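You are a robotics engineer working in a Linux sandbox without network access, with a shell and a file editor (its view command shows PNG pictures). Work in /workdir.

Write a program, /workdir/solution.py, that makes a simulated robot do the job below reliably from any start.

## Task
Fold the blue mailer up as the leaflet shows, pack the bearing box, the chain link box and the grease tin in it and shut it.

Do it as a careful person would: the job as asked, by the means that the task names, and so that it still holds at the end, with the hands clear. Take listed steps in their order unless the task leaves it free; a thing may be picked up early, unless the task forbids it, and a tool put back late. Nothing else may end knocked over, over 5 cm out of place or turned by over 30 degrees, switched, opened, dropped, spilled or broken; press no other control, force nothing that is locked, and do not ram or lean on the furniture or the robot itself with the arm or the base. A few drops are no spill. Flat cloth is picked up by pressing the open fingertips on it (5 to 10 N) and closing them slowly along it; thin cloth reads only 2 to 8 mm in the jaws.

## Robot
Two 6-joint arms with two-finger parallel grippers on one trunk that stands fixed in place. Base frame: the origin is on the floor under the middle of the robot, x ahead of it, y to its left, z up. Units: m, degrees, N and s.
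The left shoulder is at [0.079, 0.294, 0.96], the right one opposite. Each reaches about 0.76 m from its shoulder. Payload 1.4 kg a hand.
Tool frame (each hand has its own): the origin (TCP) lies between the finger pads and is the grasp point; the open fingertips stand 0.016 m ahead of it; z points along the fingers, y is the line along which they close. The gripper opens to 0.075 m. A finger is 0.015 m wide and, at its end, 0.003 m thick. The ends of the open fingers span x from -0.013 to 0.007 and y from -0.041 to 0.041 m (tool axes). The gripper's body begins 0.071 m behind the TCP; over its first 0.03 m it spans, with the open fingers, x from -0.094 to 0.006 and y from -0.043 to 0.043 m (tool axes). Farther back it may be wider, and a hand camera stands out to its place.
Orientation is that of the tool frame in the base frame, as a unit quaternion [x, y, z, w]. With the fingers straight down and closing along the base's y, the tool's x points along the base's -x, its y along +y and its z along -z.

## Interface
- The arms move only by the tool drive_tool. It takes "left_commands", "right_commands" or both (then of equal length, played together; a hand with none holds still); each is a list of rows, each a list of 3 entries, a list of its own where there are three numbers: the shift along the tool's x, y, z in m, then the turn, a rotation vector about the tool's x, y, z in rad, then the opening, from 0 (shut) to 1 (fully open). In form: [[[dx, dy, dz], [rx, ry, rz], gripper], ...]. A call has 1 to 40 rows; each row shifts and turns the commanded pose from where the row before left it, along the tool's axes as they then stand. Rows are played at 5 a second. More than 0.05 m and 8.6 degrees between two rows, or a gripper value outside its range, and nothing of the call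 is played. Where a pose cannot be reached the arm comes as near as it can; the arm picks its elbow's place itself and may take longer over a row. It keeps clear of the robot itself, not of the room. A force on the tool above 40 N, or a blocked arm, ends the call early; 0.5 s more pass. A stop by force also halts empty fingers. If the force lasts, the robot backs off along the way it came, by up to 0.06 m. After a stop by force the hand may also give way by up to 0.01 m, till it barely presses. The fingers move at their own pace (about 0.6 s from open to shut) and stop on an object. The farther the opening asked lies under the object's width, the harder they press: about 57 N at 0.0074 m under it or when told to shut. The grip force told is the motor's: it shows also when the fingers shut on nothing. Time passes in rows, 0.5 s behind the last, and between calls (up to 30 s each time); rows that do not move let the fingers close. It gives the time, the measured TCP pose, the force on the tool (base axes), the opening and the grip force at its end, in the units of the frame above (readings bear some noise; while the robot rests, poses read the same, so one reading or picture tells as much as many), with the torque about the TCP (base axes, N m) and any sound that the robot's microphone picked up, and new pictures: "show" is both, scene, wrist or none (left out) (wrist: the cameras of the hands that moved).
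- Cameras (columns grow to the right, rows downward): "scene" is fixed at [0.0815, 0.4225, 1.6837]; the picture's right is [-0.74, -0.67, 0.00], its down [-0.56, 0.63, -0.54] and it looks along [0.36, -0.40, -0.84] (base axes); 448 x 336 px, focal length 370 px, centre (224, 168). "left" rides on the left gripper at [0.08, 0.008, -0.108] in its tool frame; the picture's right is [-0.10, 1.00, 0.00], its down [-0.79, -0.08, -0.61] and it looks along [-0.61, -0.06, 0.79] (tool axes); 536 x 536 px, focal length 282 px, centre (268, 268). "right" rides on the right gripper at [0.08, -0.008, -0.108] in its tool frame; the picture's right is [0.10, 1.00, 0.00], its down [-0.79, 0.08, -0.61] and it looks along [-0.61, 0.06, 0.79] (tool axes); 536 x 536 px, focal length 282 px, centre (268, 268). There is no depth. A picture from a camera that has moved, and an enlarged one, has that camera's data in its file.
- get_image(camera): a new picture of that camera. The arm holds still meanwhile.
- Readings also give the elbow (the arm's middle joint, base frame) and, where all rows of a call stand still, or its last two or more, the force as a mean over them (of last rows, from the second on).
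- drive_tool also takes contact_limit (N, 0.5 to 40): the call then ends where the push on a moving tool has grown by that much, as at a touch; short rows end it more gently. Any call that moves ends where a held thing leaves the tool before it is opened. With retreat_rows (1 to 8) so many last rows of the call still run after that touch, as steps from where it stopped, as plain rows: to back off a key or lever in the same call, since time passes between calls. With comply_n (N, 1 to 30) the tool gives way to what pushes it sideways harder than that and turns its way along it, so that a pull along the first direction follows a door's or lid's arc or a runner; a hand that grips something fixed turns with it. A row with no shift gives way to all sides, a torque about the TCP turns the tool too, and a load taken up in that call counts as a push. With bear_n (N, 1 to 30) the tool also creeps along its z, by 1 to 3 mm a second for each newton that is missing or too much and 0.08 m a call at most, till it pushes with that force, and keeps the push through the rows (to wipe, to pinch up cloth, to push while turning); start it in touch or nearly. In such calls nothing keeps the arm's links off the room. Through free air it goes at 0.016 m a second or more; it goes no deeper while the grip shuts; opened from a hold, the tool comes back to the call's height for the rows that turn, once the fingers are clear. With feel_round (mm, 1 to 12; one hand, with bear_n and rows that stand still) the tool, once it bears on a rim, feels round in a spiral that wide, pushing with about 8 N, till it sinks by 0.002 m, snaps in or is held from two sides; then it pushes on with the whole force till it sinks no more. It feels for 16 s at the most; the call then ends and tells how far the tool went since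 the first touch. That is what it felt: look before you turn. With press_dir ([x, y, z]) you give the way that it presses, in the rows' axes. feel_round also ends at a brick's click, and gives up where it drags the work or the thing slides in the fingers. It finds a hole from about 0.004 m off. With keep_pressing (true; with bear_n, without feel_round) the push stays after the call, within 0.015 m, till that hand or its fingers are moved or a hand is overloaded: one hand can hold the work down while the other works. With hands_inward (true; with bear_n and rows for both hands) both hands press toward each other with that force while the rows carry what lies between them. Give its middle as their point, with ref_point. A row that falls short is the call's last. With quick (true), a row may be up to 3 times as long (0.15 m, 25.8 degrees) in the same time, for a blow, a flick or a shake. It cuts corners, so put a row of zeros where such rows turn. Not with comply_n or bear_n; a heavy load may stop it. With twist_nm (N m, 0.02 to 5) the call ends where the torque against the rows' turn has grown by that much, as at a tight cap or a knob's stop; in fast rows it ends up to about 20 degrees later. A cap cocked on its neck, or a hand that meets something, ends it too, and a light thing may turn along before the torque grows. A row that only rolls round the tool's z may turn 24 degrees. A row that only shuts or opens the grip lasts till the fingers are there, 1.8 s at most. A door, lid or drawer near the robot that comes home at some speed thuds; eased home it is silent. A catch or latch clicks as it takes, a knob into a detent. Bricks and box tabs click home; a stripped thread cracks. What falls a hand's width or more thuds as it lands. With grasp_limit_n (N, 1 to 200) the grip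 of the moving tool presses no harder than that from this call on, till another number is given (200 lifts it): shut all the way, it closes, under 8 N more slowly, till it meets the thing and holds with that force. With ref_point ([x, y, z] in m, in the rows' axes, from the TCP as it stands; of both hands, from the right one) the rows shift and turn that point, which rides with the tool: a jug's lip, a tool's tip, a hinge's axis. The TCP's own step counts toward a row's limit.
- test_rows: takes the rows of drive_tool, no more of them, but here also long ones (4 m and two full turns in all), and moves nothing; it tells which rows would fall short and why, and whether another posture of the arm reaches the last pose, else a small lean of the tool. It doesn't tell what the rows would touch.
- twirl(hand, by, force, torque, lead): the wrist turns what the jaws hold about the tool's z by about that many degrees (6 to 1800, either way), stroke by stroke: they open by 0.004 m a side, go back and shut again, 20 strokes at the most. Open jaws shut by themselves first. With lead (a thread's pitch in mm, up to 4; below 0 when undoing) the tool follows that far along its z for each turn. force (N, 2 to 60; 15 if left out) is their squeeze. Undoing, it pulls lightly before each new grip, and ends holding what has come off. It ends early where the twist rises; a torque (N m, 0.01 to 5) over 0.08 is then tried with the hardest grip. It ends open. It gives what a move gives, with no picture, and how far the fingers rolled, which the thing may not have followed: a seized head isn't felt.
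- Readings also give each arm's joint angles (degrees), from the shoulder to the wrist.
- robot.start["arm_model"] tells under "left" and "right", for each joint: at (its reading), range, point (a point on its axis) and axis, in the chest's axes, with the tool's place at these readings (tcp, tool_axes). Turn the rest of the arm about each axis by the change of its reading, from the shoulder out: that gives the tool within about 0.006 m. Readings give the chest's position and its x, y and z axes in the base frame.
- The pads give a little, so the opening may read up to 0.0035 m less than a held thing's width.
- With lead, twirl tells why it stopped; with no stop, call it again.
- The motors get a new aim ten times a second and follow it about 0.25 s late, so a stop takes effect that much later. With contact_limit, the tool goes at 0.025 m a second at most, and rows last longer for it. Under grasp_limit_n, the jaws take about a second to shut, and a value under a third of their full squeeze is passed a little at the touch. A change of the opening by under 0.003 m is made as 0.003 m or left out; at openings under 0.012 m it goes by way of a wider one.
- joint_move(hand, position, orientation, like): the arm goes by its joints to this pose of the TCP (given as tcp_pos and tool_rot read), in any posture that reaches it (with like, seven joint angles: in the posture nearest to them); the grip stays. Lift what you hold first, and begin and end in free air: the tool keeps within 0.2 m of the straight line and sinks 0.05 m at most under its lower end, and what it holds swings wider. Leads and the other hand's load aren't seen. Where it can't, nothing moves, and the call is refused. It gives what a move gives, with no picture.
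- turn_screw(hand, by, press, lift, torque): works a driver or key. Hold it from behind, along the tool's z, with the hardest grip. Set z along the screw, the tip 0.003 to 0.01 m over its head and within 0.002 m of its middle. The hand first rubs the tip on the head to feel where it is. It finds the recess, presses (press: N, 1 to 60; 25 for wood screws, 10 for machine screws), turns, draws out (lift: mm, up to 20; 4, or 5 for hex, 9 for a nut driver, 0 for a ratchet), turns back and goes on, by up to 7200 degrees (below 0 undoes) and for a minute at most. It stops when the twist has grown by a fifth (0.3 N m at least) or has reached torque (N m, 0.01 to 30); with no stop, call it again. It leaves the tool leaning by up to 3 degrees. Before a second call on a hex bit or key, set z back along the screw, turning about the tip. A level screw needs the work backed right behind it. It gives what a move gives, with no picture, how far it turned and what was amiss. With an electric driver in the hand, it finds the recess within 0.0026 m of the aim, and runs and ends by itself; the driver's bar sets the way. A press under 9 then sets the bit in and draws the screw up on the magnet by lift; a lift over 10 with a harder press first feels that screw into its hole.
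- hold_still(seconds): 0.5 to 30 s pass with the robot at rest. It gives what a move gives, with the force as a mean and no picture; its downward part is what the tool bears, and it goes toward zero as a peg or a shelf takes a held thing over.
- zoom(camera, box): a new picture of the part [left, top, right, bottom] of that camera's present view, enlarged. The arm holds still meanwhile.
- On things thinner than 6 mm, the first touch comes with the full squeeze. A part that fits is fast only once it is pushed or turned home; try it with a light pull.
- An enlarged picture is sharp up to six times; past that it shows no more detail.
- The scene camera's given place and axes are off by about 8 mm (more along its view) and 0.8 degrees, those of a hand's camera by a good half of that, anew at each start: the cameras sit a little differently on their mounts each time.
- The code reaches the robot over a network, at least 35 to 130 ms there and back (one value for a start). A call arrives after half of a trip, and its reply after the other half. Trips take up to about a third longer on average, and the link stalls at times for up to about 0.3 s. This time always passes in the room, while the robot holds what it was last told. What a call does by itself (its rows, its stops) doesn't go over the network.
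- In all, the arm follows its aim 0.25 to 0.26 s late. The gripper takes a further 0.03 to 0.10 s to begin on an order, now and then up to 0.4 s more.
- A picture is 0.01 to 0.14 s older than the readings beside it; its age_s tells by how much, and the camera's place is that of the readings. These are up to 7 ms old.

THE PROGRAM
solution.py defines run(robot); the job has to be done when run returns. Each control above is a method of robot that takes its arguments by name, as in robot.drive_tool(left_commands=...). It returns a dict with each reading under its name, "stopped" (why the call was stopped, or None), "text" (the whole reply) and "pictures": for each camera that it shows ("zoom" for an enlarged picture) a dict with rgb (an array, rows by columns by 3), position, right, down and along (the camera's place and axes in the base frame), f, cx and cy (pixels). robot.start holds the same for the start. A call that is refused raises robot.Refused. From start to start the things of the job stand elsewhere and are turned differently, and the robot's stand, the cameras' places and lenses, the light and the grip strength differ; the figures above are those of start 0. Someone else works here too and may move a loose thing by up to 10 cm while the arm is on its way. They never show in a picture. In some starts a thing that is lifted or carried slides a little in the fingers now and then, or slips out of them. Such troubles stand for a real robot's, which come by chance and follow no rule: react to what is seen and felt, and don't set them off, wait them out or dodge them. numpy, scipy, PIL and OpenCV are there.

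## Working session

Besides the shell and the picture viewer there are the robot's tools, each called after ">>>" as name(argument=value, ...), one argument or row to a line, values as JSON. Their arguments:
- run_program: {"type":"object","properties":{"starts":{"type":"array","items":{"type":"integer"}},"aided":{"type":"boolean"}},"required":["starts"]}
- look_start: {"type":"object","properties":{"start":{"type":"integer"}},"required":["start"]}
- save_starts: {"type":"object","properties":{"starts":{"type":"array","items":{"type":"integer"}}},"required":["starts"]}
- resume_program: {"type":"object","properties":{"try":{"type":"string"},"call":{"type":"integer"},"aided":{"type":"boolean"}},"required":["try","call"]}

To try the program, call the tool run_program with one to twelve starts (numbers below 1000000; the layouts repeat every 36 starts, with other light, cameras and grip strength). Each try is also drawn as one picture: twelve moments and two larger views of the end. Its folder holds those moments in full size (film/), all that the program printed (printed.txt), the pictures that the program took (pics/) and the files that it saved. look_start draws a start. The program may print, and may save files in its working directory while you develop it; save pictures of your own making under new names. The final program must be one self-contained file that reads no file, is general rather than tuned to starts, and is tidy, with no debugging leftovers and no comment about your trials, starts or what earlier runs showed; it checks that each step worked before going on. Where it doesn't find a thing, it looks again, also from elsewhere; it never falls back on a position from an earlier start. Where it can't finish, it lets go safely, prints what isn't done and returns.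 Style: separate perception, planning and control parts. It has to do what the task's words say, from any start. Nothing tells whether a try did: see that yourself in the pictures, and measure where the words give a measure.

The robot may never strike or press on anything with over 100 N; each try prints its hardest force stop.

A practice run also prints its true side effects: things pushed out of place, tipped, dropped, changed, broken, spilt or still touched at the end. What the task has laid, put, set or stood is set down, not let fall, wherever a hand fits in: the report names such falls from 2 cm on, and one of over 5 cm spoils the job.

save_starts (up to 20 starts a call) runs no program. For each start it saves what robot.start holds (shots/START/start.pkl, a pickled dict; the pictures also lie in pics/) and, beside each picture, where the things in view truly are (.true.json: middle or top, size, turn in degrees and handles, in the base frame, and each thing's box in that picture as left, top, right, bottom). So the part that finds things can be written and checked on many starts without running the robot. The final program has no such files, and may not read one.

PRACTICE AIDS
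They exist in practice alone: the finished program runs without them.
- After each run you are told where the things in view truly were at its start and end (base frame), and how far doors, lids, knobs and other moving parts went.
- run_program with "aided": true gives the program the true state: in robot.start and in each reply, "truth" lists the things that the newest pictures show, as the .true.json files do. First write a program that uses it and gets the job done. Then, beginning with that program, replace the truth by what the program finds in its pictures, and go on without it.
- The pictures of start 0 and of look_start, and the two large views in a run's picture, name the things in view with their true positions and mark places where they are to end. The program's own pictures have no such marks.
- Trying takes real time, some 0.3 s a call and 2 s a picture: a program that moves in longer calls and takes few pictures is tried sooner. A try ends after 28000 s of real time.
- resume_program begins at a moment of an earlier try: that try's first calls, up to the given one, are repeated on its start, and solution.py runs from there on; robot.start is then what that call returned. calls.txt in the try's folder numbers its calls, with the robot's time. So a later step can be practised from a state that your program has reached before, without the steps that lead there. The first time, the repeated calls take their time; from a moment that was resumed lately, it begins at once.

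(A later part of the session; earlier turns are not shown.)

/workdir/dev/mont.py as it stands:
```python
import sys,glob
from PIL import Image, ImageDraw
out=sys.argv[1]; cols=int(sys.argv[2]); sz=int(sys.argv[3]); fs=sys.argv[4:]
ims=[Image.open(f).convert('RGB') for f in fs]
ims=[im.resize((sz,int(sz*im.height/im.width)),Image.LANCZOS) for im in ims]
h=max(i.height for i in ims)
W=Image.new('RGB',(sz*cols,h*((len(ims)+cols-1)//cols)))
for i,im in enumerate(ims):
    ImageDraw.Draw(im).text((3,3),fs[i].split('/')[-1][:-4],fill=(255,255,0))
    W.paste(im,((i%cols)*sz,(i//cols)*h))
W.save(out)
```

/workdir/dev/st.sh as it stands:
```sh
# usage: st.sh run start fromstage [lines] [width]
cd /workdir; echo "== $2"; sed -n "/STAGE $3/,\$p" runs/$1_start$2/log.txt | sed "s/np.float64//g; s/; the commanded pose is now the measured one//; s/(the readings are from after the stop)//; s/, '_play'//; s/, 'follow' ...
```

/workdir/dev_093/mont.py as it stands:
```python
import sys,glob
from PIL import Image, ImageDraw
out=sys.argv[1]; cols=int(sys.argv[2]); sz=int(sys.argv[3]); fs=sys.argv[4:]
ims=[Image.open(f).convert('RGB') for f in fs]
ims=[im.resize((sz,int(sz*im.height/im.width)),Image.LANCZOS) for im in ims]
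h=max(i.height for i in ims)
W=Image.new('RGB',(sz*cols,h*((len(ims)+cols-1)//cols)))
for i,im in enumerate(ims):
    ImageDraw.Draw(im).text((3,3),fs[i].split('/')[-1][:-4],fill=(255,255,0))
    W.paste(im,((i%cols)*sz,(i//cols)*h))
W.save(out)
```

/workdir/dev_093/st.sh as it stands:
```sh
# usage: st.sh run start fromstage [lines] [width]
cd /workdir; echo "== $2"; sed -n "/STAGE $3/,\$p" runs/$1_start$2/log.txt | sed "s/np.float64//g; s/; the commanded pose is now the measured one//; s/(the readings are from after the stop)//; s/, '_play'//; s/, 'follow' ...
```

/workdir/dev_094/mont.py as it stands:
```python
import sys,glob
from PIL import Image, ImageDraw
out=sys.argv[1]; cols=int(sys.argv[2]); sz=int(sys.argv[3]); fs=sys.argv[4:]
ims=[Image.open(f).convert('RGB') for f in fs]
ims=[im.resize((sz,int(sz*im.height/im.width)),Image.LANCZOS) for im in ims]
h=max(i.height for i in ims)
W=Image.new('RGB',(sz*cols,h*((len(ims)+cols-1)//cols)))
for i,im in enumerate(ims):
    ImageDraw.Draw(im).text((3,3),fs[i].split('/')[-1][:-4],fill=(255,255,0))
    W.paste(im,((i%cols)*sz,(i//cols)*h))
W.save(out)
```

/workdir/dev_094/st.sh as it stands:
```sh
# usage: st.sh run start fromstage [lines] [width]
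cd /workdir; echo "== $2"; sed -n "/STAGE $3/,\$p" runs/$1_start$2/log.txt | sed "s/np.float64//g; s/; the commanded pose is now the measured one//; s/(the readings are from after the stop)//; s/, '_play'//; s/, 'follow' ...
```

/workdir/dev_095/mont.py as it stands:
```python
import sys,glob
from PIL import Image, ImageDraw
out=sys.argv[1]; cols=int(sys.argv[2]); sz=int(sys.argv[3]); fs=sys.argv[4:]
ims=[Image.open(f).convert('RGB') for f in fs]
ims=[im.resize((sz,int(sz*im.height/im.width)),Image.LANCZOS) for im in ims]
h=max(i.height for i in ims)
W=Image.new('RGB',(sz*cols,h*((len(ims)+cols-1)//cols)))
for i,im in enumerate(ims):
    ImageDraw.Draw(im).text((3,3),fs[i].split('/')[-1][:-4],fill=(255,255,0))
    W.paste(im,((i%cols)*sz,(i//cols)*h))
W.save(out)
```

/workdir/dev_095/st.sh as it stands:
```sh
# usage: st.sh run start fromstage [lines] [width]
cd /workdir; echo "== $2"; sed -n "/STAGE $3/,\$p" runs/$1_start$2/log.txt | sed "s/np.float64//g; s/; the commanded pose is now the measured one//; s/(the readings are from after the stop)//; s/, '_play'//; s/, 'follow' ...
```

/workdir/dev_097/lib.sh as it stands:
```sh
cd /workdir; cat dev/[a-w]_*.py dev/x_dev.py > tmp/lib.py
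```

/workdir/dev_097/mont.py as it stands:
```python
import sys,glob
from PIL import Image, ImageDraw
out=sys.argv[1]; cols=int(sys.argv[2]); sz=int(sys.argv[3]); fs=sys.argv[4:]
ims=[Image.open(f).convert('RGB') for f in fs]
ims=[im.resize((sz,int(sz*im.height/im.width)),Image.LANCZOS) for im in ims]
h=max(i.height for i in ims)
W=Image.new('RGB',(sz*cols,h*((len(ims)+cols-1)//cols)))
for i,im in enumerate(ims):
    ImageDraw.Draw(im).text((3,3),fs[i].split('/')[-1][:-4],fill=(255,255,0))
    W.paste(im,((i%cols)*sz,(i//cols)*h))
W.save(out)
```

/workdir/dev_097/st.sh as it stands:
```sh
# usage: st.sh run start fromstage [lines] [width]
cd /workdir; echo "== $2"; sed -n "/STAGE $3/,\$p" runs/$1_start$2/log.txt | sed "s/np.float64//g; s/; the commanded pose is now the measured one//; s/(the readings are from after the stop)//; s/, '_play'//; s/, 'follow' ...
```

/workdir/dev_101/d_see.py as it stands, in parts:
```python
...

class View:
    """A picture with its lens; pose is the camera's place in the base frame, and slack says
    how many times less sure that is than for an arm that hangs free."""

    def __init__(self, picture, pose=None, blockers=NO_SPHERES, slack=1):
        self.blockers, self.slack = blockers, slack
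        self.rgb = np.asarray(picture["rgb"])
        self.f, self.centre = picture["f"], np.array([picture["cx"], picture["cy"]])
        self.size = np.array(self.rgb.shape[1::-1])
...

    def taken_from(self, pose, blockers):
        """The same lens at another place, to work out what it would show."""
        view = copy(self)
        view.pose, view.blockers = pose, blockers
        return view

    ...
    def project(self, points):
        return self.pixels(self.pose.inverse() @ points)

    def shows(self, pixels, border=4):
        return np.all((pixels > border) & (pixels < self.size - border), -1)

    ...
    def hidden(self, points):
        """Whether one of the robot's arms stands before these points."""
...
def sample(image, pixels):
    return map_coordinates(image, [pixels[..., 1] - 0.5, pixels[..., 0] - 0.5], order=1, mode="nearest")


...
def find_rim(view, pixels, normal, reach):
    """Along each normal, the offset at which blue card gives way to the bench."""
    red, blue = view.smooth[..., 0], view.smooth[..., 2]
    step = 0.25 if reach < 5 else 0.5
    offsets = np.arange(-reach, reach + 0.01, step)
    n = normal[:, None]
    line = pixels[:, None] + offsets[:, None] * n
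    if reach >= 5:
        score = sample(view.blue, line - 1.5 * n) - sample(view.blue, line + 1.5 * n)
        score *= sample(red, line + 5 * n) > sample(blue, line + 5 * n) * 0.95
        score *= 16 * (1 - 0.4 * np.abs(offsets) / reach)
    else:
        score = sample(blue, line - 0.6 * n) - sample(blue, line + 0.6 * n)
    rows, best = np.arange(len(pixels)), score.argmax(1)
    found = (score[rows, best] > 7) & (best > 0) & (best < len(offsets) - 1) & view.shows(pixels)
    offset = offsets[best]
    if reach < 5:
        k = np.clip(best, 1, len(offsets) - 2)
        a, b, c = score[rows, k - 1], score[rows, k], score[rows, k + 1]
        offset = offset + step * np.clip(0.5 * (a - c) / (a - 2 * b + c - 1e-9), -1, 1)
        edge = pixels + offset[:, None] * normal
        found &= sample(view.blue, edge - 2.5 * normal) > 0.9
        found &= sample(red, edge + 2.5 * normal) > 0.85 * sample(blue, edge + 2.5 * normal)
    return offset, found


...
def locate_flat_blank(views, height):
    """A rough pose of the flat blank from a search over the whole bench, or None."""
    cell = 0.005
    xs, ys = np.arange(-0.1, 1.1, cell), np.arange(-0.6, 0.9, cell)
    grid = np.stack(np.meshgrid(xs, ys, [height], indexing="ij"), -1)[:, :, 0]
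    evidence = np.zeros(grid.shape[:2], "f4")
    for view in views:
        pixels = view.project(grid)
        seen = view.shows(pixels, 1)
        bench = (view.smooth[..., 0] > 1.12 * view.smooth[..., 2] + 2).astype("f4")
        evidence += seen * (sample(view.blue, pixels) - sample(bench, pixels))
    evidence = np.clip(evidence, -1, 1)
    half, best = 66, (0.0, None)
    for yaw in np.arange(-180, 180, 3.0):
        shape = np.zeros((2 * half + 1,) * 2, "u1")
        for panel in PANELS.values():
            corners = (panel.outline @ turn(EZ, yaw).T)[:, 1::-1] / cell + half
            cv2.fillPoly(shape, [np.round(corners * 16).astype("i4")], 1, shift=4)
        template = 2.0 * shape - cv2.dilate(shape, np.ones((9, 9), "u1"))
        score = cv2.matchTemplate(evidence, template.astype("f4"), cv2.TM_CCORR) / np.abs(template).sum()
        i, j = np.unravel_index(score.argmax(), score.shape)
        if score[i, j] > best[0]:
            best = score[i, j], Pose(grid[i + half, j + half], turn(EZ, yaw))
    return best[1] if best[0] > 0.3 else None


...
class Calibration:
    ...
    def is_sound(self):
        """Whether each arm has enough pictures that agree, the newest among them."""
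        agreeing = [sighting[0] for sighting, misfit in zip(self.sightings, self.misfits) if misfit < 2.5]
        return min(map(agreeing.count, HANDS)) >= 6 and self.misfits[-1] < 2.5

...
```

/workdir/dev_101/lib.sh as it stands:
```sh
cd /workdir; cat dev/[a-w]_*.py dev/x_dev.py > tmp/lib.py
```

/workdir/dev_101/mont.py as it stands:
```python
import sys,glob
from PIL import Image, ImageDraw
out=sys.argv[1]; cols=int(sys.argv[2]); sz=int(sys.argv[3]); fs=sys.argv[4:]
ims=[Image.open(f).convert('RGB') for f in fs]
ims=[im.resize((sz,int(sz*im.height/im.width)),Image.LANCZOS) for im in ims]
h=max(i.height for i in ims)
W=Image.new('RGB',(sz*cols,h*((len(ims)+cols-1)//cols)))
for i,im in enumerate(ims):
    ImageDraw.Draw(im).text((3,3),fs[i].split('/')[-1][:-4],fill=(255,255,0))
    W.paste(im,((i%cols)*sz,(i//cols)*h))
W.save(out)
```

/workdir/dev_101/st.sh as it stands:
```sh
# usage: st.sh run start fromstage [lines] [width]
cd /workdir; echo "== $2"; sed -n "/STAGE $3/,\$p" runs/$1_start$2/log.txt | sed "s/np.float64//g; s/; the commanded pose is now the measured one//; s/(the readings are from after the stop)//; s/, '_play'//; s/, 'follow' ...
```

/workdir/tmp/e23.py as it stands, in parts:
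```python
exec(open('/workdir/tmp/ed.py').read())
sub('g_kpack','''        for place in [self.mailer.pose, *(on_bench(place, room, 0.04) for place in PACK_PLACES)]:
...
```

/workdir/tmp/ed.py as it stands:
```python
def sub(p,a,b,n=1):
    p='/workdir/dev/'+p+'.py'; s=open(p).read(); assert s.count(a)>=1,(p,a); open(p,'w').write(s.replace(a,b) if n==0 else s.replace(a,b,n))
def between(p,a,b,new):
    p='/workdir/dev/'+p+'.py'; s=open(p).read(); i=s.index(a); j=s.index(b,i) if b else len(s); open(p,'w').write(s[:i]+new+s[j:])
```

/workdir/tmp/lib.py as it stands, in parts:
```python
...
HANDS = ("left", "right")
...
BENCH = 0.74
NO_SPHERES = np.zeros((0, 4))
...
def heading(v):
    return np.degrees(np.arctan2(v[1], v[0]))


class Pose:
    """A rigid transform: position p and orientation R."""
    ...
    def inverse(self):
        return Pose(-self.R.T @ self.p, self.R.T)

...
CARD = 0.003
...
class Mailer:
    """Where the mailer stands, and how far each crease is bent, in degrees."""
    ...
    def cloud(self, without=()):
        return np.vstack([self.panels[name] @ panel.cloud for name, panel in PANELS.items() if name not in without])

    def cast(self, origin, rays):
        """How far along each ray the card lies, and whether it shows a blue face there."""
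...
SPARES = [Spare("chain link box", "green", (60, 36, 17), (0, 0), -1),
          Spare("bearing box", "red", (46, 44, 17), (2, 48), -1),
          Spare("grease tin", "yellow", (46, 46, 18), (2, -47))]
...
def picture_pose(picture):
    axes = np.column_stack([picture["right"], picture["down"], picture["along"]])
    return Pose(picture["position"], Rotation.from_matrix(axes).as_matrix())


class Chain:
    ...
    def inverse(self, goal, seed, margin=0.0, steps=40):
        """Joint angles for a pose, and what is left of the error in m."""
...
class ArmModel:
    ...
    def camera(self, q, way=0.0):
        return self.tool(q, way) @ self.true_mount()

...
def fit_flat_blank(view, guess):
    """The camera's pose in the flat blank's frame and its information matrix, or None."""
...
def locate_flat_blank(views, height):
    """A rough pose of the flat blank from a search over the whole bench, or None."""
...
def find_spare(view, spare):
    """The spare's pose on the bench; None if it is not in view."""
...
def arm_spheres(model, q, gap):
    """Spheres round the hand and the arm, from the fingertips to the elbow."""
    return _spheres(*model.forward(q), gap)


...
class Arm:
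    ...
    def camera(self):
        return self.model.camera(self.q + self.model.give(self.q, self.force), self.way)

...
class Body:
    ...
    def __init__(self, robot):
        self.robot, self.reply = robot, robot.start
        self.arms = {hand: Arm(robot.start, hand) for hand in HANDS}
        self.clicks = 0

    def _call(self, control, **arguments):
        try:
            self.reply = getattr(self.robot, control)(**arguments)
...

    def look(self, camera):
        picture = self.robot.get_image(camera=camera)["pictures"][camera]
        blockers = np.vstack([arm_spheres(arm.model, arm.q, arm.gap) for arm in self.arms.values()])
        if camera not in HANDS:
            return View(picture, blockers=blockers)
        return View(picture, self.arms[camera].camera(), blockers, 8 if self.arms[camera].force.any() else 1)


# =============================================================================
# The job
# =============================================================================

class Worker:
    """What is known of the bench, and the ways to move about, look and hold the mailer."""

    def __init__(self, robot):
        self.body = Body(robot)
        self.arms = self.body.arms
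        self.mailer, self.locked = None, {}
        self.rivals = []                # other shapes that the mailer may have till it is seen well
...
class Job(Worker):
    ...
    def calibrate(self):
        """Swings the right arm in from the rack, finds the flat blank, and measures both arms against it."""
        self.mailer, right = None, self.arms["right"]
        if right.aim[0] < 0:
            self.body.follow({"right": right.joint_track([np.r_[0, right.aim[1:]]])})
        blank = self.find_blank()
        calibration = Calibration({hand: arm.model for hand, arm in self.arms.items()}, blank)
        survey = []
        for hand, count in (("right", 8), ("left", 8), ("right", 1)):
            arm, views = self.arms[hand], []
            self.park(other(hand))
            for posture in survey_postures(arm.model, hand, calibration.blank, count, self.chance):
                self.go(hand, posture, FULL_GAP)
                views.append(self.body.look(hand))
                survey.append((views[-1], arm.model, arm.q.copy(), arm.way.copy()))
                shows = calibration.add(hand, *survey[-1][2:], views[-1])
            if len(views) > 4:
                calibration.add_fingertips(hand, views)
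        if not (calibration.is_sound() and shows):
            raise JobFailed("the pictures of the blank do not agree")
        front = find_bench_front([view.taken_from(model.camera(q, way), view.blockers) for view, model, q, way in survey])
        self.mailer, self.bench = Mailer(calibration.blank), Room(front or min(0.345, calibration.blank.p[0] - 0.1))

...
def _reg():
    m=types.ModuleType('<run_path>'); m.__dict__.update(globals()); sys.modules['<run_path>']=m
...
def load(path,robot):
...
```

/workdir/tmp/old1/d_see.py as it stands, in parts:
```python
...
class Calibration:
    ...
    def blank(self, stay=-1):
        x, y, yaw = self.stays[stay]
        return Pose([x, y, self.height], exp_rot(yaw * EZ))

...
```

```bash
cd /workdir; cat > tmp/e24.py <<'EOF'
exec(open('/workdir/tmp/ed.py').read())
between('d_see','class View:','    def taken_from','''CARD_TINT = np.array([0.53, 0.745, 1.0])


class View:
    """A picture with its lens; pose is the camera's place in the base frame, slack says how many times
    less sure that is than for an arm that hangs free, and gains take out the picture's colour cast."""

    def __init__(self, picture, pose=None, blockers=NO_SPHERES, slack=1, gains=1.0):
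        self.blockers, self.slack = blockers, slack
        self.rgb = np.asarray(picture["rgb"])
        self.f, self.centre = picture["f"], np.array([picture["cx"], picture["cy"]])
        self.size = np.array(self.rgb.shape[1::-1])
        self.pose = picture_pose(picture) if pose is None else pose
        self.balance(gains)

    def balance(self, gains):
        self.smooth = cv2.GaussianBlur((self.rgb * gains).astype("f4"), (0, 0), 0.7)
        r, g, b = np.moveaxis(self.smooth, -1, 0)
        self.blue = ((b - r > 0.21 * b + 4) & (b > g) & (b > 25)).astype("f4")
        self.chroma = b - r

    def card_gains(self, points):
        """The gains that give the card at these points its usual tint, or None if too little of it shows."""
        pixels = self.project(points[~self.hidden(points)])
        columns, rows = pixels[self.shows(pixels)].astype(int).T
        colours = self.rgb[rows, columns].astype(float)
        colours = colours[colours[:, 2] > 1.08 * colours[:, 0] + 8]
        return CARD_TINT / np.median(colours / colours[:, 2:], 0) if len(colours) > 40 else None

''')
sub('d_see','''        bench = (view.smooth[..., 0] > 1.12 * view.smooth[..., 2] + 2).astype("f4")
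        evidence += seen * (sample(view.blue, pixels) - sample(bench, pixels))''','''        red, blue = view.smooth[..., 0], view.smooth[..., 2]
        evidence += seen * sample(np.clip((blue - red) / (0.12 * (blue + red) + 4), -1, 1), pixels)''')
sub('d_see','and self.misfits[-1] < 2.5','and self.misfits[-1] < 3.5')
sub('f_ctl','''        self.clicks = 0

    def _call''','''        self.clicks = 0
        self.gains = dict.fromkeys(("scene", *HANDS), 1.0)

    def _call''')
between('f_ctl','    def look(self, camera):',None,'''    def look(self, camera):
        picture = self.robot.get_image(camera=camera)["pictures"][camera]
        blockers = np.vstack([arm_spheres(arm.model, arm.q, arm.gap) for arm in self.arms.values()])
        if camera not in HANDS:
            return View(picture, blockers=blockers, gains=self.gains[camera])
        arm = self.arms[camera]
        return View(picture, arm.camera(), blockers, 8 if arm.force.any() else 1, self.gains[camera])

    def look_at_blank(self, camera, blank):
        """A picture whose colour cast is measured on the flat blank; the camera's later pictures are balanced alike."""
        view = self.look(camera)
        gains = view.card_gains(Mailer(blank).cloud()[::7])
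        if gains is not None:
            view.balance(gains)
            self.gains[camera] = gains if np.isscalar(self.gains[camera]) else 0.7 * self.gains[camera] + 0.3 * gains
        return view


''')
sub('g_job','''        survey = []
''','''        self.body.look_at_blank("scene", blank)
        survey = []
''')
sub('g_job','views.append(self.body.look(hand))\n                survey','views.append(self.body.look_at_blank(hand, calibration.blank))\n                survey')
EOF
python3 tmp/e24.py; sh dev/lib.sh; sed -n '/^def find_bench_front/,$p' dev/d_see.py; sed -n '/^def find_fingertips/,/^class Calibration/p' dev/d_see.py; sed -n 1,22p dev/d_spares.py
```

```text
def find_bench_front(views):
    """The x of the bench's front edge, where the wood's colour ends in these pictures of it; None if they do not show it."""
    xs = np.arange(0.11, 0.46, 0.003)
    grid = np.stack(np.meshgrid(xs, np.arange(-0.2, 0.5, 0.01), [BENCH], indexing="ij"), -1).reshape(-1, 3)
    off, seen = np.zeros((2, len(grid)))
    for view in views:
        pixels = view.project(grid)
        colour = np.stack([sample(view.smooth[..., k], pixels) for k in range(3)], -1)
        usable = view.shows(pixels) & ~view.hidden(grid) & (sample(view.blue, pixels) < 0.1) & (colour.max(1) > 25)
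        tint, inside = colour / (colour.sum(1, keepdims=True) + 1), usable & (grid[:, 0] > 0.39)
        if inside.sum() > 50:
            seen += usable
            off += usable * (np.abs(tint - np.median(tint[inside], 0)).sum(1) > 0.05)
    off, seen = (count.reshape(len(xs), -1).sum(1) for count in (off, seen))
    drop = np.convolve(off / np.maximum(seen, 20), [-1] * 4 + [1] * 4, "valid") / 4
    return xs[drop.argmax() + 4] if drop.max() > 0.2 else None


def find_fingertips(views, mount):
    """Pixels of the two open fingertips: they are what stays dark in all these pictures."""
    brightest = np.max([view.smooth[..., 2] for view in views], 0)
    tips = []
    for expected in views[0].pixels(mount.inverse() @ FINGERTIPS):
        left, top = (expected - [40, 45]).astype(int)
        patch = cv2.resize(brightest[top:top + 100, left:left + 80], None, fx=4, fy=4,
                           interpolation=cv2.INTER_CUBIC)
        light, dark = np.median(patch[:60]), np.percentile(patch[-60:], 10)
        labels = cv2.connectedComponents((patch < (light + dark) / 2).astype("u1"))[1]
        rows, columns = np.nonzero(labels == np.bincount(labels[-1][labels[-1] > 0], minlength=2).argmax())
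        if light < 1.4 * dark or len(rows) == 0 or rows.min() < 4 or np.sum(rows == rows.min() + 12) > 44:
            return None
        tips.append([left + (columns[rows < rows.min() + 6].mean() + 0.5) / 4, top + rows.min() / 4])
    return np.array(tips)


class Calibration:
def colour_mask(view, colour):
    """Where the picture shows red, green or yellow; the bench's own brown sets the balance."""
    r, g, b = np.moveaxis(np.log(view.smooth + 8), -1, 0)
    green, warm = g - (r + b) / 2, r - b
    bench = (warm > 0.15) & (r > g) & (g > b)
    green -= np.median(green[bench]) - 0.04 if bench.sum() > 3000 else 0.0
    mask = {"red": (green < -0.11) & (warm > 0.25), "green": (green > 0.12) & (g > r + 0.12) & (g > b),
            "yellow": (green > 0.15) & (r > g - 0.1) & (warm > 0.3)}[colour]
    _, labels, stats, _ = cv2.connectedComponentsWithStats(mask.astype("u1"))
    return (mask & (stats[labels, cv2.CC_STAT_AREA] > 30)).astype("u1")


class SpareWindow:
    """The part of a picture round one blob of a spare's colour."""

    def __init__(self, view, spare, mask, centre):
        self.view, self.spare = view, spare
        self.middle = view.on_plane(centre, SPARE_LEVEL + spare.size[2] / 2)
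        pixel = np.linalg.norm(self.middle - view.pose.p) / view.f
        reach = int(0.085 / pixel)
        self.corner, self.size = centre.astype(int) - reach, 2 * reach
        pixels = self.corner + 0.5 + np.mgrid[:self.size, :self.size].T
```

```bash
cd /workdir/tmp; cat > q5.py <<'EOF'
import lib,glob,json,sys,pickle,numpy as np
from lib import *
from PIL import Image
lib._reg(); lib.log=lambda *a:None
import importlib; src=open('/workdir/dev/d_spares.py').read(); exec(src,lib.__dict__)
def pic(f):
    j=json.load(open(f[:-4]+'.json')); j['rgb']=np.array(Image.open(f).convert('RGB')); return j
for d in sorted(glob.glob('/workdir/runs/101_start*')+glob.glob('/workdir/runs/097_start*'))[int(sys.argv[1])::2]:
    P=sorted(glob.glob(d+'/pics/*.png')); blank=locate_flat_blank([View(pic(f)) for f in P[3:6]],BENCH+CARD)
    G={}; n={}
    for cam in ('scene','right','left'):
        fs=[f for f in P if f.endswith(cam+'.png')][1 if cam=='scene' else 2:][:1 if cam=='scene' else 8]; gs=[]; n[cam]=0
        for f in fs:
            v=View(pic(f)); g=v.card_gains(Mailer(blank).cloud()[::7])
            if g is not None: gs.append(g); v.balance(g)
            if cam!='scene': n[cam]+=fit_flat_blank(v,blank.inverse()@v.pose) is not None
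        G[cam]=np.array(gs)
    res=[0,0,0]; done=set()
    for f in sorted(glob.glob(d+'/spa*.pkl'))[:4]:
        (pv,p,R,bl,sl),=pickle.load(open(f,'rb'))[0]
        a,b=(View(pv,Pose(p,R),bl,sl,g) for g in (1.0,G['right'].mean(0)))
        for s in SPARES:
            x,y=lib.find_spare(a,s),lib.find_spare(b,s)
            if (x is None)!=(y is None): res[1 if y is None else 2]+=1
            elif x is not None: res[0]=max(res[0],round(1e3*np.linalg.norm(x.p-y.p),1))
    print(d[-11:],np.round(blank.p[:2],3),'%.0f'%heading(blank.R[:,0]),*['%s%.2f±%.2f(%d)'%(c[0],g[:,0].mean(),g[:,0].std(),len(g)) for c,g in G.items()],n['right'],n['left'],'maxdiff/lost/gained',res,flush=True)
EOF
(python3 q5.py 0 > a.txt 2>&1 &); python3 q5.py 1 > b.txt 2>&1; sleep 15; sort a.txt b.txt | cut -c1-130
```

```text
01_start101 [0.47 0.2 ] 3 s1.12±0.00(1) r1.12±0.01(8) l1.11±0.01(8) 8 8 maxdiff/lost/gained [np.float64(0.4), 0, 0]
097_start72 [0.495 0.26 ] 6 s1.09±0.00(1) r1.09±0.01(8) l1.08±0.01(8) 8 8 maxdiff/lost/gained [0, 0, 0]
097_start73 [0.38 0.17] 24 s1.02±0.00(1) r1.14±0.01(8) l1.07±0.01(8) 8 8 maxdiff/lost/gained [np.float64(0.6), 0, 0]
097_start75 [0.475 0.185] 21 s0.96±0.00(1) r0.95±0.02(8) l0.88±0.04(8) 8 8 maxdiff/lost/gained [np.float64(0.8), 0, 0]
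097_start76 [0.415 0.08 ] 24 s0.90±0.00(1) r0.96±0.01(8) l0.98±0.01(8) 8 4 maxdiff/lost/gained [np.float64(0.6), 0, 0]
097_start77 [0.345 0.09 ] 6 s1.00±0.00(1) r1.00±0.01(8) l1.08±0.00(8) 8 8 maxdiff/lost/gained [np.float64(0.5), 0, 0]
097_start79 [0.445 0.255] 3 s0.83±0.00(1) r0.98±0.01(8) l1.05±0.01(8) 8 8 maxdiff/lost/gained [np.float64(0.8), 0, 0]
097_start80 [0.405 0.235] 12 s0.96±0.00(1) r0.89±0.01(8) l1.01±0.02(8) 8 8 maxdiff/lost/gained [np.float64(0.9), 0, 0]
097_start81 [0.455 0.165] 15 s1.05±0.00(1) r0.95±0.02(8) l0.93±0.02(8) 8 8 maxdiff/lost/gained [np.float64(0.9), 0, 0]
097_start82 [0.475 0.265] 18 s0.98±0.00(1) r0.94±0.05(8) l0.87±0.01(8) 8 8 maxdiff/lost/gained [np.float64(0.5), 0, 0]
097_start83 [0.455 0.215] -15 s1.02±0.00(1) r1.03±0.01(8) l0.98±0.01(8) 8 8 maxdiff/lost/gained [np.float64(0.3), 0, 0]
097_start84 [0.415 0.265] -21 s1.01±0.00(1) r0.88±0.01(8) l0.91±0.01(8) 8 8 maxdiff/lost/gained [np.float64(1.0), 0, 0]
097_start86 [0.385 0.09 ] -6 s1.02±0.00(1) r1.00±0.01(8) l0.98±0.01(8) 8 8 maxdiff/lost/gained [np.float64(0.3), 0, 0]
101_start88 [0.46  0.155] 3 s0.87±0.00(1) r0.72±0.01(8) l0.78±0.01(8) 8 8 maxdiff/lost/gained [0, 0, 0]
101_start89 [0.405 0.195] -9 s0.92±0.00(1) r0.94±0.01(8) l0.94±0.01(8) 8 8 maxdiff/lost/gained [0, 0, 0]
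101_start90 [0.435 0.215] -39 s0.99±0.00(1) r0.98±0.02(8) l0.93±0.03(8) 8 8 maxdiff/lost/gained [np.float64(0.6), 0, 0]
101_start91 [0.345 0.115] -18 s0.88±0.00(1) r1.04±0.01(8) l1.02±0.01(8) 8 8 maxdiff/lost/gained [np.float64(0.5), 0, 0]
101_start93 [0.305 0.295] -33 s0.93±0.00(1) r0.98±0.01(8) l1.03±0.01(8) 8 8 maxdiff/lost/gained [np.float64(0.3), 0, 0]
101_start94 [0.375 0.16 ] 3 s1.00±0.00(1) r0.95±0.02(8) l0.92±0.02(8) 8 8 maxdiff/lost/gained [np.float64(0.7), 0, 0]
101_start95 [0.485 0.275] -3 s1.03±0.00(1) r0.99±0.01(8) l1.02±0.01(8) 8 8 maxdiff/lost/gained [np.float64(0.2), 0, 0]
101_start96 [0.4   0.225] -33 s1.02±0.00(1) r1.01±0.01(8) l1.07±0.01(8) 8 8 maxdiff/lost/gained [np.float64(1.1), 0, 0]
101_start97 [0.42 0.27] 39 s1.03±0.00(1) r1.01±0.01(8) l0.96±0.01(8) 8 8 maxdiff/lost/gained [np.float64(0.4), 0, 0]
101_start98 [0.405 0.205] -15 s1.02±0.00(1) r1.00±0.01(8) l0.95±0.01(8) 8 8 maxdiff/lost/gained [np.float64(0.3), 0, 0]
101_start99 [0.45  0.175] -18 s0.90±0.00(1) r1.02±0.01(8) l0.99±0.01(8) 8 8 maxdiff/lost/gained [np.float64(0.4), 0, 0]
```

```bash
cd /workdir; sh dev/st.sh 101 101 s14 70 150 | grep -v "^plan L"
```

```text
== 101
STAGE s14 bend the tuck flap #510 t1366
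plan R tuck_bend 0.02 36 -1 120 22 m14 
slide [0.385 0.12 ] -21 clasp front -0.035 15 -1 m31
      #512 M=[0.369, 0.118, 0.741] -21 t0 chain link box=[0.363, 0.118, 0.751] grease tin=[0.352, 0.07, 0.752]
  see#514 [0.381 0.117] -21 s0.84/170 front=92(89) wingL=97(85) wingR=115(44) 
plan R tuck_bend 0.02 36 -1 120 22 m14 
  see#516 [0.382 0.118] -21 s0.63/184 back=86(89) wingL=95(85) wingR=115(44) 
   resync 520 right [-0.3  1.  -3.   1.9 -0.3 -0.1] 
  see#523 [0.382 0.119] -21 s0.76/113 wingL=91(85) wingR=115(44) tuck=3(-1) [floor]
      #527 lid=1
     > tuck_b grasp [] err [1 1 1] F [-4 -3 -1] | T 1 -1 85 44 90
      #528 lid=-8
     > tuck_b work [120, -25] err [ 5  6 76] F [ 0 -2 12] | T -8 -2 85 44 90
      #529 lid=2
     > tuck_b back [63, -4] err [11  2 40] F [-1  0  4] | T 2 -1 85 44 90
      #531 lid=12 tuck=4
     > tuck_b leave [63, -4] err [ 6 13 27] F [2 5 3] | T 12 4 85 44 91
  see#533 [0.383 0.118] -21 s0.54/381 back=86(91) tuck=55(4) wingL=95(85) wingR=117(44) lid=1(12) [tuck, lid, floor]
  see#533 [0.381 0.119] -21 s0.87/319 tuck=4 wingR=115(44) lid=14 
      #534 lid=-1
  see#535 [0.382 0.119] -22 s0.52/664 back=88(91) tuck=52(4) wingL=91(85) wingR=115(44) lid=-2 [tuck, lid, floor]
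  see#535 [0.383 0.119] -22 s0.57/638 tuck=4 wingL=89(85) wingR=115(44) lid=0 [tuck, lid]
  see#535 [0.383 0.119] -22 s0.66/610 tuck=5 wingR=116(44) lid=12(-1) [tuck, lid]
  see#535 [0.382 0.119] -22 s0.58/599 tuck=36(4) wingL=92(85) wingR=115(44) lid=1(-1) [tuck, lid]
  see#537 [0.382 0.119] -22 s0.62/799 back=87(91) tuck=39(4) wingL=93(85) wingR=116(44) lid=5(-1) [tuck, lid]
  see#537 [0.383 0.12 ] -22 s0.64/849 back=86(91) tuck=0(4) wingL=90(85) wingR=115(44) lid=5(-1) [lid]
  see#537 [0.383 0.12 ] -22 s0.66/830 back=88(91) tuck=3 wingR=115(44) lid=2(-1) [lid]
  see#537 [0.383 0.12 ] -22 s0.65/827 tuck=4 wingR=116(44) lid=-1 [lid]
  see#537 [0.381 0.119] -22 s0.62/793 back=87(91) tuck=39(4) wingL=89(85) wingR=114(44) lid=5(-1) [tuck, lid]
plan R tuck_bend 0.0 36 -1 112 28 m25 
      #539 tuck=1
  see#540 [0.38 0.12] -21 s0.84/139 wingR=115(44) [floor]
      #542 tuck=4
     > tuck_b grasp [] err [0 2 2] F [-2 -4  1] | T -2 4 85 44 90
      #543 back=85 lid=-15 tuck=104
     > tuck_b work [112, -26] err [-6  6  4] F [-6 -3  3] | T -15 104 85 44 85
      #544 back=89 lid=-0 tuck=59
     > tuck_b back [58, 2] err [ 0  2 -1] F [ 1 -1  0] | T -0 59 85 44 89
      #545 tuck=53
     > tuck_b leave [58, 2] err [ 0 -2 -4] F [ 1  2 -1] | T -0 53 85 44 89
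  see#548 [0.381 0.12 ] -21 s0.79/358 tuck=53 wingR=114(44) lid=1 
  see#548 [0.381 0.12 ] -22 s0.75/348 back=87(89) tuck=24(53) wingL=82(85) wingR=113(44) lid=7(-0) [tuck, lid]
STAGE s15 shut the lid #548 t1509
plan R tuck_in -0.01 40 -1 m29 
  see#551 [0.379 0.119] -21 s0.85/150 wingR=114(44) [floor]
      #553 lid=18 tuck=84
     > tuck_i work [29, 76] err [10 -2  8] F [4 1 4] | T 18 84 85 43 91
      #554 lid=24 topR=92 tuck=111 wingR=38
     > tuck_i work [52, 95] err [23  6 24] F [2 2 4] | T 24 111 86 38 91
      #555 lid=28 topR=95 tuck=136 wingL=88 wingR=32
     > tuck_i work [54, 119] err [26  4 20] F [1 0 5] | T 28 136 88 32 91
      #556 lid=39 tuck=147 wingR=15
     > tuck_i insert [74, 110] err [33 -6 20] F [0 2 7] | T 39 147 89 15 91
      #557 innerR=85 lid=89 tuck=90 M=[0.366, 0.117, 0.741] -23 t0
     > shut_s work [91, 90] err [ 5 -9 -4] F [-1 -2 15] | T 89 90 89 15 91
      #558 lid=73 tuck=102 wingR=-16
     > shut_s leave [91, 90] err [ 1 -4 -3] F [-1 -2 -2] | T 73 102 89 -16 91
  see#560 [0.377 0.119] -24 s0.86/412 lid=87(73) tuck=98(102) wingL=83(89) wingR=114(-16) [lid, tuck]
  see#560 [0.377 0.118] -24 s0.60/383 lid=2(73) tuck=47(102) wingL=83(89) wingR=114(-16) [lid, tuck, floor]
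  see#560 [0.377 0.117] -23 s0.70/249 lid=72 tuck=51(102) wingL=84(89) wingR=114(-16) [tuck]
  see#560 [0.377 0.119] -24 s0.85/435 lid=94(73) tuck=179(102) wingL=83(89) wingR=114(-16) [tuck]
  see#562 [0.377 0.119] -24 s0.84/650 lid=89(73) tuck=100 wingL=83(89) wingR=114(-16) [tuck]
  see#562 [0.377 0.119] -24 s0.60/607 lid=-20(73) tuck=39(102) wingL=83(89) wingR=114(-16) [lid, tuck]
  see#562 [0.377 0.118] -24 s0.67/474 lid=73 tuck=93(102) wingL=84(89) wingR=113(-16) [tuck]
  see#562 [0.377 0.118] -24 s0.83/649 lid=72 tuck=106(102) wingL=84(89) wingR=114(-16) 
  see#562 [0.377 0.119] -24 s0.83/628 lid=85(73) tuck=101 wingL=83(89) wingR=114(-16) 
  see#564 [0.377 0.119] -24 s0.83/734 lid=91(72) tuck=96(102) wingL=83(89) wingR=114(-14) [tuck]
  see#564 [0.377 0.119] -24 s0.55/828 lid=10(72) tuck=53(102) wingL=84(89) wingR=114(-14) [lid, tuck]
```

```bash
cd /workdir; sh dev/st.sh 101 101 s12 36 150 | grep -v "^plan L" | sed '/STAGE s14/q'; tail -12 runs/101_start101/log.txt | cut -c1-150;  grep -h -A14 "STAGE s12" runs/101_start9[0-9]/log.txt runs/097*/log.txt | grep "plan R push wing" | cut -c 22-110 | sort | uniq -c | sort -rn | head -8
```

```text
== 101
STAGE s12 bend the lids right wing #471 t1246
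plan R push wing_right 0.012 0.041 168 0.028 0.004 z[ 0.1 0.8 -0.6] z[ 0.5 0.5 -0.7] m14 
slide [0.398 0.11 ] -0 clasp outer_right 0.01 42 -1 m9
  see#474 [0.363 0.126] -0 s0.60/175 
      #477 M=[0.374, 0.114, 0.741] 2 t0 bearing box=[0.368, 0.16, 0.751] chain link box=[0.369, 0.112, 0.751] grease tin=[0.377, 0.063, 0.752]
  see#479 [0.389 0.114] 2 s0.79/163 
slide [0.398 0.11 ] -0 clasp outer_right 0.01 26 -1 m17
      #480 M=[0.38, 0.112, 0.741] 1 t0
  see#482 [0.394 0.112] 1 s0.75/167 
plan R push wing_right 0.012 0.041 168 0.028 0.004 z[ 0.1 0.8 -0.6] z[ 0.5 0.5 -0.7] m16 
      #483 bearing box=[0.377, 0.158, 0.751]
   resync 483 left [-0.5 -0.6 -0.9  2.2 -0.4 -0.7] 
  see#486 [0.394 0.112] 1 s0.78/107 
      #487 chain link box=[0.377, 0.109, 0.751]
  see#491 [0.395 0.113] 1 s0.92/192 
      #494 wingR=70 M=[0.395, 0.125, 0.749] 12 t5 bearing box=[0.382, 0.17, 0.755] chain link box=[0.39, 0.123, 0.759] grease tin=[0.407, 0.076, 0.764
      #495 back=91 wingR=45 M=[0.384, 0.116, 0.742] 4 t1 bearing box=[0.376, 0.162, 0.752] chain link box=[0.378, 0.114, 0.752] grease tin=[0.388, 0.0
  see#497 [0.397 0.117] 3 s0.86/286 wingR=109(45) lid=2 
  see#497 [0.398 0.117] 4 s0.84/285 wingR=31(45) lid=2 
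STAGE s13 bend the lids left wing #497 t1317
plan R clasp front -0.035 35 -1 m22 
  see#501 [0.393 0.118] 4 s0.76/127 wingR=109(45) 
  see#505 [0.395 0.115] 4 s0.79/174 wingR=110(45) 
      #507 lid=-3 wingL=163
      #508 wingL=85
  see#510 [0.395 0.118] 4 s0.82/241 wingL=98(85) wingR=115(45) lid=-3 
  see#510 [0.396 0.118] 4 s0.76/264 wingL=26(85) wingR=113(45) lid=0(-3) 
STAGE s14 bend the tuck flap #510 t1366
      #571 lid=78 tuck=99 wingR=-19
     > shut_s leave [89, 90] err [ 0 -3 -3] F [ 0  0 -2] | T 78 99 89 -19 90
  see#573 [0.377 0.116] -24 s0.87/440 lid=91(78) tuck=90(99) wingL=84(89) wingR=114(-19) ['tuck']
  see#573 [0.378 0.116] -24 s0.86/425 lid=87(78) tuck=104(99) wingL=84(89) wingR=114(-19) ['tuck']
  see#575 [0.379 0.117] -23 s0.83/547 lid=91(78) tuck=90(99) wingL=84(89) wingR=114(-19) ['lid', 'tuck']
  see#575 [0.379 0.117] -23 s0.85/612 lid=86(78) tuck=103(99) wingL=84(89) wingR=114(-19) ['tuck']
  see#575 [0.379 0.117] -23 s0.84/597 lid=89(78) tuck=90(99) wingL=84(89) wingR=114(-19) ['tuck']
  see#577 [0.379 0.116] -23 s0.82/730 lid=90(78) tuck=90(99) wingL=84(89) wingR=114(-19) 
  see#577 [0.379 0.116] -23 s0.82/738 lid=90(78) tuck=103(99) wingL=84(89) wingR=114(-19) ['tuck']
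  see#577 [0.379 0.116] -23 s0.82/740 lid=89(78) tuck=90(99) wingL=84(89) wingR=114(-19) 
  see#577 [0.379 0.116] -23 s0.82/676 lid=86(78) tuck=105(99) wingL=84(89) wingR=114(-19) 
END #580 t1672
     10 t 0.012 0.041 168 0.028 0.004 z[ 0.1 0.8 -0.6] z[ 0.5 0.5 -0.7] m16 
      9 t 0.012 0.041 168 0.028 0.004 z[ 0.1 0.8 -0.6] z[ 0.5 0.5 -0.7] m18 
      8 t 0.012 0.041 168 0.028 0.004 z[ 0.1 0.8 -0.6] z[ 0.5 0.5 -0.7] m15 
      6 t 0.012 0.041 168 0.028 0.004 z[ 0.1 0.8 -0.6] z[ 0.5 0.5 -0.7] m17 
      3 t 0.012 0.041 168 0.028 0.004 z[ 0.1 0.8 -0.6] z[ 0.5 0.5 -0.7] m19 
      2 t 0.012 0.041 168 0.028 0.004 z[ 0  0.5 -0.9] z[ 0.6 -0.3 -0.7] m18 
      1 t 0.012 0.041 168 0.028 0.004 z[ 0.1 0.8 -0.6] z[ 0.8 0 -0.6] m24 
      1 t 0.012 0.041 168 0.028 0.004 z[ 0.1 0.8 -0.6] z[ 0.5 0.5 -0.7] m13 
```

```bash
cd /workdir; for d in runs/101_start9* runs/097_start*; do echo ${d: -11} $(sed -n '/STAGE s12/,/STAGE s14/p' $d/log.txt | grep -E "^      #.*wing[RL]=|see#.*wing[RL]=.*lid|STAGE s13" | sed -E 's/STAGE s13.*/|/; s/^ *see#.*s0\.([0-9]+)\/[0-9]+ /s\1:/; s/^ *#[0-9]+ //; s/(bearing|chain|grease).*//; s/M=\[[^]]*\]/M/; s/ *lid=[-0-9()]+//; s/wing//g; s/(back|front)=[-0-9()]+ ?//g' | tr '\n' ' ') | cut -c1-190; done; ls runs/101_start101/pics/ | grep -E "^(49[0-9]|50[0-9]|51[0-4]).*png" | tr '\n' ' '; cd runs/101_start101/pics; python3 /workdir/dev/mont.py /workdir/tmp/m.png 3 500 $(ls *.png | grep -E "^(49[0-9]|50[0-9]|51[0-3])" | head -6)
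```

```text
101_start90 R=157 M 6 t0 R=84 s85:R=83 s83:R=34(84) R=169 R=93 s86:R=94 ['R'] s86:R=93 ['R'] s86:R=94 ['R'] s88:R=92 s88:R=92 s88:R=92 | L=162 L=87 s93:L=86 s86:L=47(87)
101_start91 R=160 M 7 t0 R=73 s77:R=85(73) ['R'] s76:R=32(73) s76:R=114(73) ['R'] s82:R=72 s75:R=32(73) ['R'] s82:R=72 R=172 R=95 s92:R=90(95) ['R'] s92:R=85(95) | L=164 L=88 s93:L=87 s86:L=
101_start93 R=152 M 6 t0 R=71 s84:R=69 s79:R=36(71) s85:R=70 s76:R=36(71) ['R'] s85:R=70 R=170 R=93 s90:R=84(93) s89:R=83(93) | s96:R=89(93) L=166 L=89 s89:L=88 R=89(93) s76:L=-30(89) R=89(9
101_start94 R=156 M 5 t0 R=83 s84:R=68(83) ['R'] s82:R=33(83) s87:R=82 s90:R=82 s82:R=33(83) ['R'] s90:R=82 R=170 R=93 s91:R=92 s91:R=91 | L=164 L=87 s92:L=85 R=90(93) s82:L=26(87) ['L']
101_start95 R=32 M 3 t6 s86:R=118(32) s89:R=32 s86:R=115(32) s92:R=32 s91:R=32 R=160 R=80 s93:R=78 s93:R=77(80) R=169 R=94 s89:R=83(94) ['R'] s90:R=92 ['R'] s90:R=94 ['R'] s93:R=92 s94:R=92 
101_start96 R=68 M 14 t5 R=54 M 6 t0 s74:R=53 s71:R=33(54) s80:R=54 s74:R=33(54) ['R'] s80:R=54 R=165 R=84 s78:R=83 s78:R=80(84) ['R'] R=170 R=96 s86:R=97 ['R'] s87:R=95 ['R'] s86:R=98(96) [
101_start97 R=152 M 5 t0 R=81 s83:R=79 s78:R=33(81) ['R'] R=170 R=92 s65:R=65(92) ['R'] s70:R=76(92) ['R'] s68:R=70(92) ['R'] s72:R=91 s72:R=91 s72:R=91 | L=164 L=88 s91:L=87 s78:L=44(88) ['
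101_start98 R=67 M 13 t5 R=58 M 7 t0 s89:R=57 s84:R=34(58) s92:R=58 s83:R=34(58) ['R'] s92:R=58 R=162 R=72 s91:R=71 s91:R=71 R=166 R=93 s93:R=87(93) s92:R=86(93) | L=165 L=88 s93:L=87 R=90(9
101_start99 R=152 M 8 t0 R=81 s86:R=79 s84:R=35(81) R=169 R=92 s84:R=71(92) ['R'] s85:R=75(92) ['R'] s84:R=74(92) ['R'] s91:R=91 s91:R=91 s91:R=91 | L=169 L=90 s90:L=90 s79:L=41(90) ['L']
097_start72
097_start73 R=156 M 6 t0 R=84 s83:R=70(84) ['R'] s81:R=33(84) s78:R=57(84) ['R'] s82:R=83 s76:R=33(84) ['R', 'lid'] s81:R=73(84) R=169 R=93 s85:R=96(93) ['R'] s85:R=95 ['R'] s85:R=97(93) ['R
097_start75 R=153 M 6 t0 R=82 s89:R=91(82) ['R'] s85:R=34(82) s89:R=92(82) ['R'] s91:R=81 s85:R=34(82) ['R'] s91:R=81 R=168 R=92 s88:R=92 ['R'] s87:R=89(92) ['R'] s88:R=91 ['R'] s89:R=91 s89
097_start76 R=155 M 5 t0 R=83 s87:R=88(83) ['R'] s84:R=32(83) s87:R=88(83) ['R'] s92:R=82 s84:R=32(83) ['R'] s92:R=82 R=167 R=92 s87:R=91 ['R'] s87:R=90 ['R'] s87:R=91 ['R'] s84:R=91 s84:R=7
097_start77 R=157 M 6 t0 R=66 s80:R=65 s72:R=35(66) s85:R=65 s73:R=36(66) ['R'] s85:R=65 R=170 R=95 s77:R=86(95) s77:R=83(95) | L=166 L=89 s94:L=88 R=90(95) s79:L=43(89) R=91(95) ['L']
097_start79 R=166 R=89 s66:R=54(89) ['R'] s64:R=32(89) s64:R=52(89) ['R'] s67:R=75(89) s58:R=30(89) ['R'] s66:R=65(89) R=172 R=96 s91:R=95 s91:R=95 | L=168 L=90 s86:L=90 s75:L=43(90) ['L']
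097_start80 R=166 R=89 s56:R=63(89) ['R'] s55:R=32(89) s56:R=64(89) ['R'] s63:R=87 s57:R=33(89) ['R', 'lid'] s62:R=61(89) R=168 R=84 s65:R=87(84) ['R'] s61:R=61(84) ['R'] s66:R=81(84) ['R'] 
097_start81 R=169 R=90 s86:R=95(90) ['R'] s85:R=28(90) s90:R=89 s84:R=28(90) ['R'] s85:R=87(90) | L=160 L=85 s94:L=83 R=87(90) s83:L=24(85) ['L']
097_start82 R=167 R=90 s85:R=87(90) s80:R=25(90) | L=169 L=91 s93:L=90 s78:L=-26(91) ['L', 'lid']
097_start83 R=157 M 4 t0 R=84 s79:R=69(84) ['R'] s75:R=32(84) s82:R=81(84) ['R'] s90:R=83 s79:R=31(84) ['R'] s90:R=83 | L=168 L=90 s93:L=93(90) ['L'] s79:L=16(90) ['L'] s93:L=94(90) ['L'] s9
097_start84 R=155 M 6 t0 R=83 s88:R=82 s84:R=34(83) R=171 R=94 s86:R=92 ['R'] s86:R=91(94) ['R'] s86:R=93 ['R'] s87:R=92 s87:R=92 s87:R=92 | L=165 L=89 s93:L=87 s86:L=48(89)
097_start86 R=172 R=92 s71:R=59(92) ['R'] s73:R=30(92) s74:R=104(92) ['R'] s82:R=91 s76:R=30(92) ['R'] s81:R=90 | L=152 L=67 s90:L=65 s84:L=25(67) ['L'] s85:L=66 s79:L=41(67) s86:L=66 R=89(9
491_left.png 492_right.png 498_right.png 501_right.png 505_left.png 506_right.png 511_right.png 514_right.png 
```

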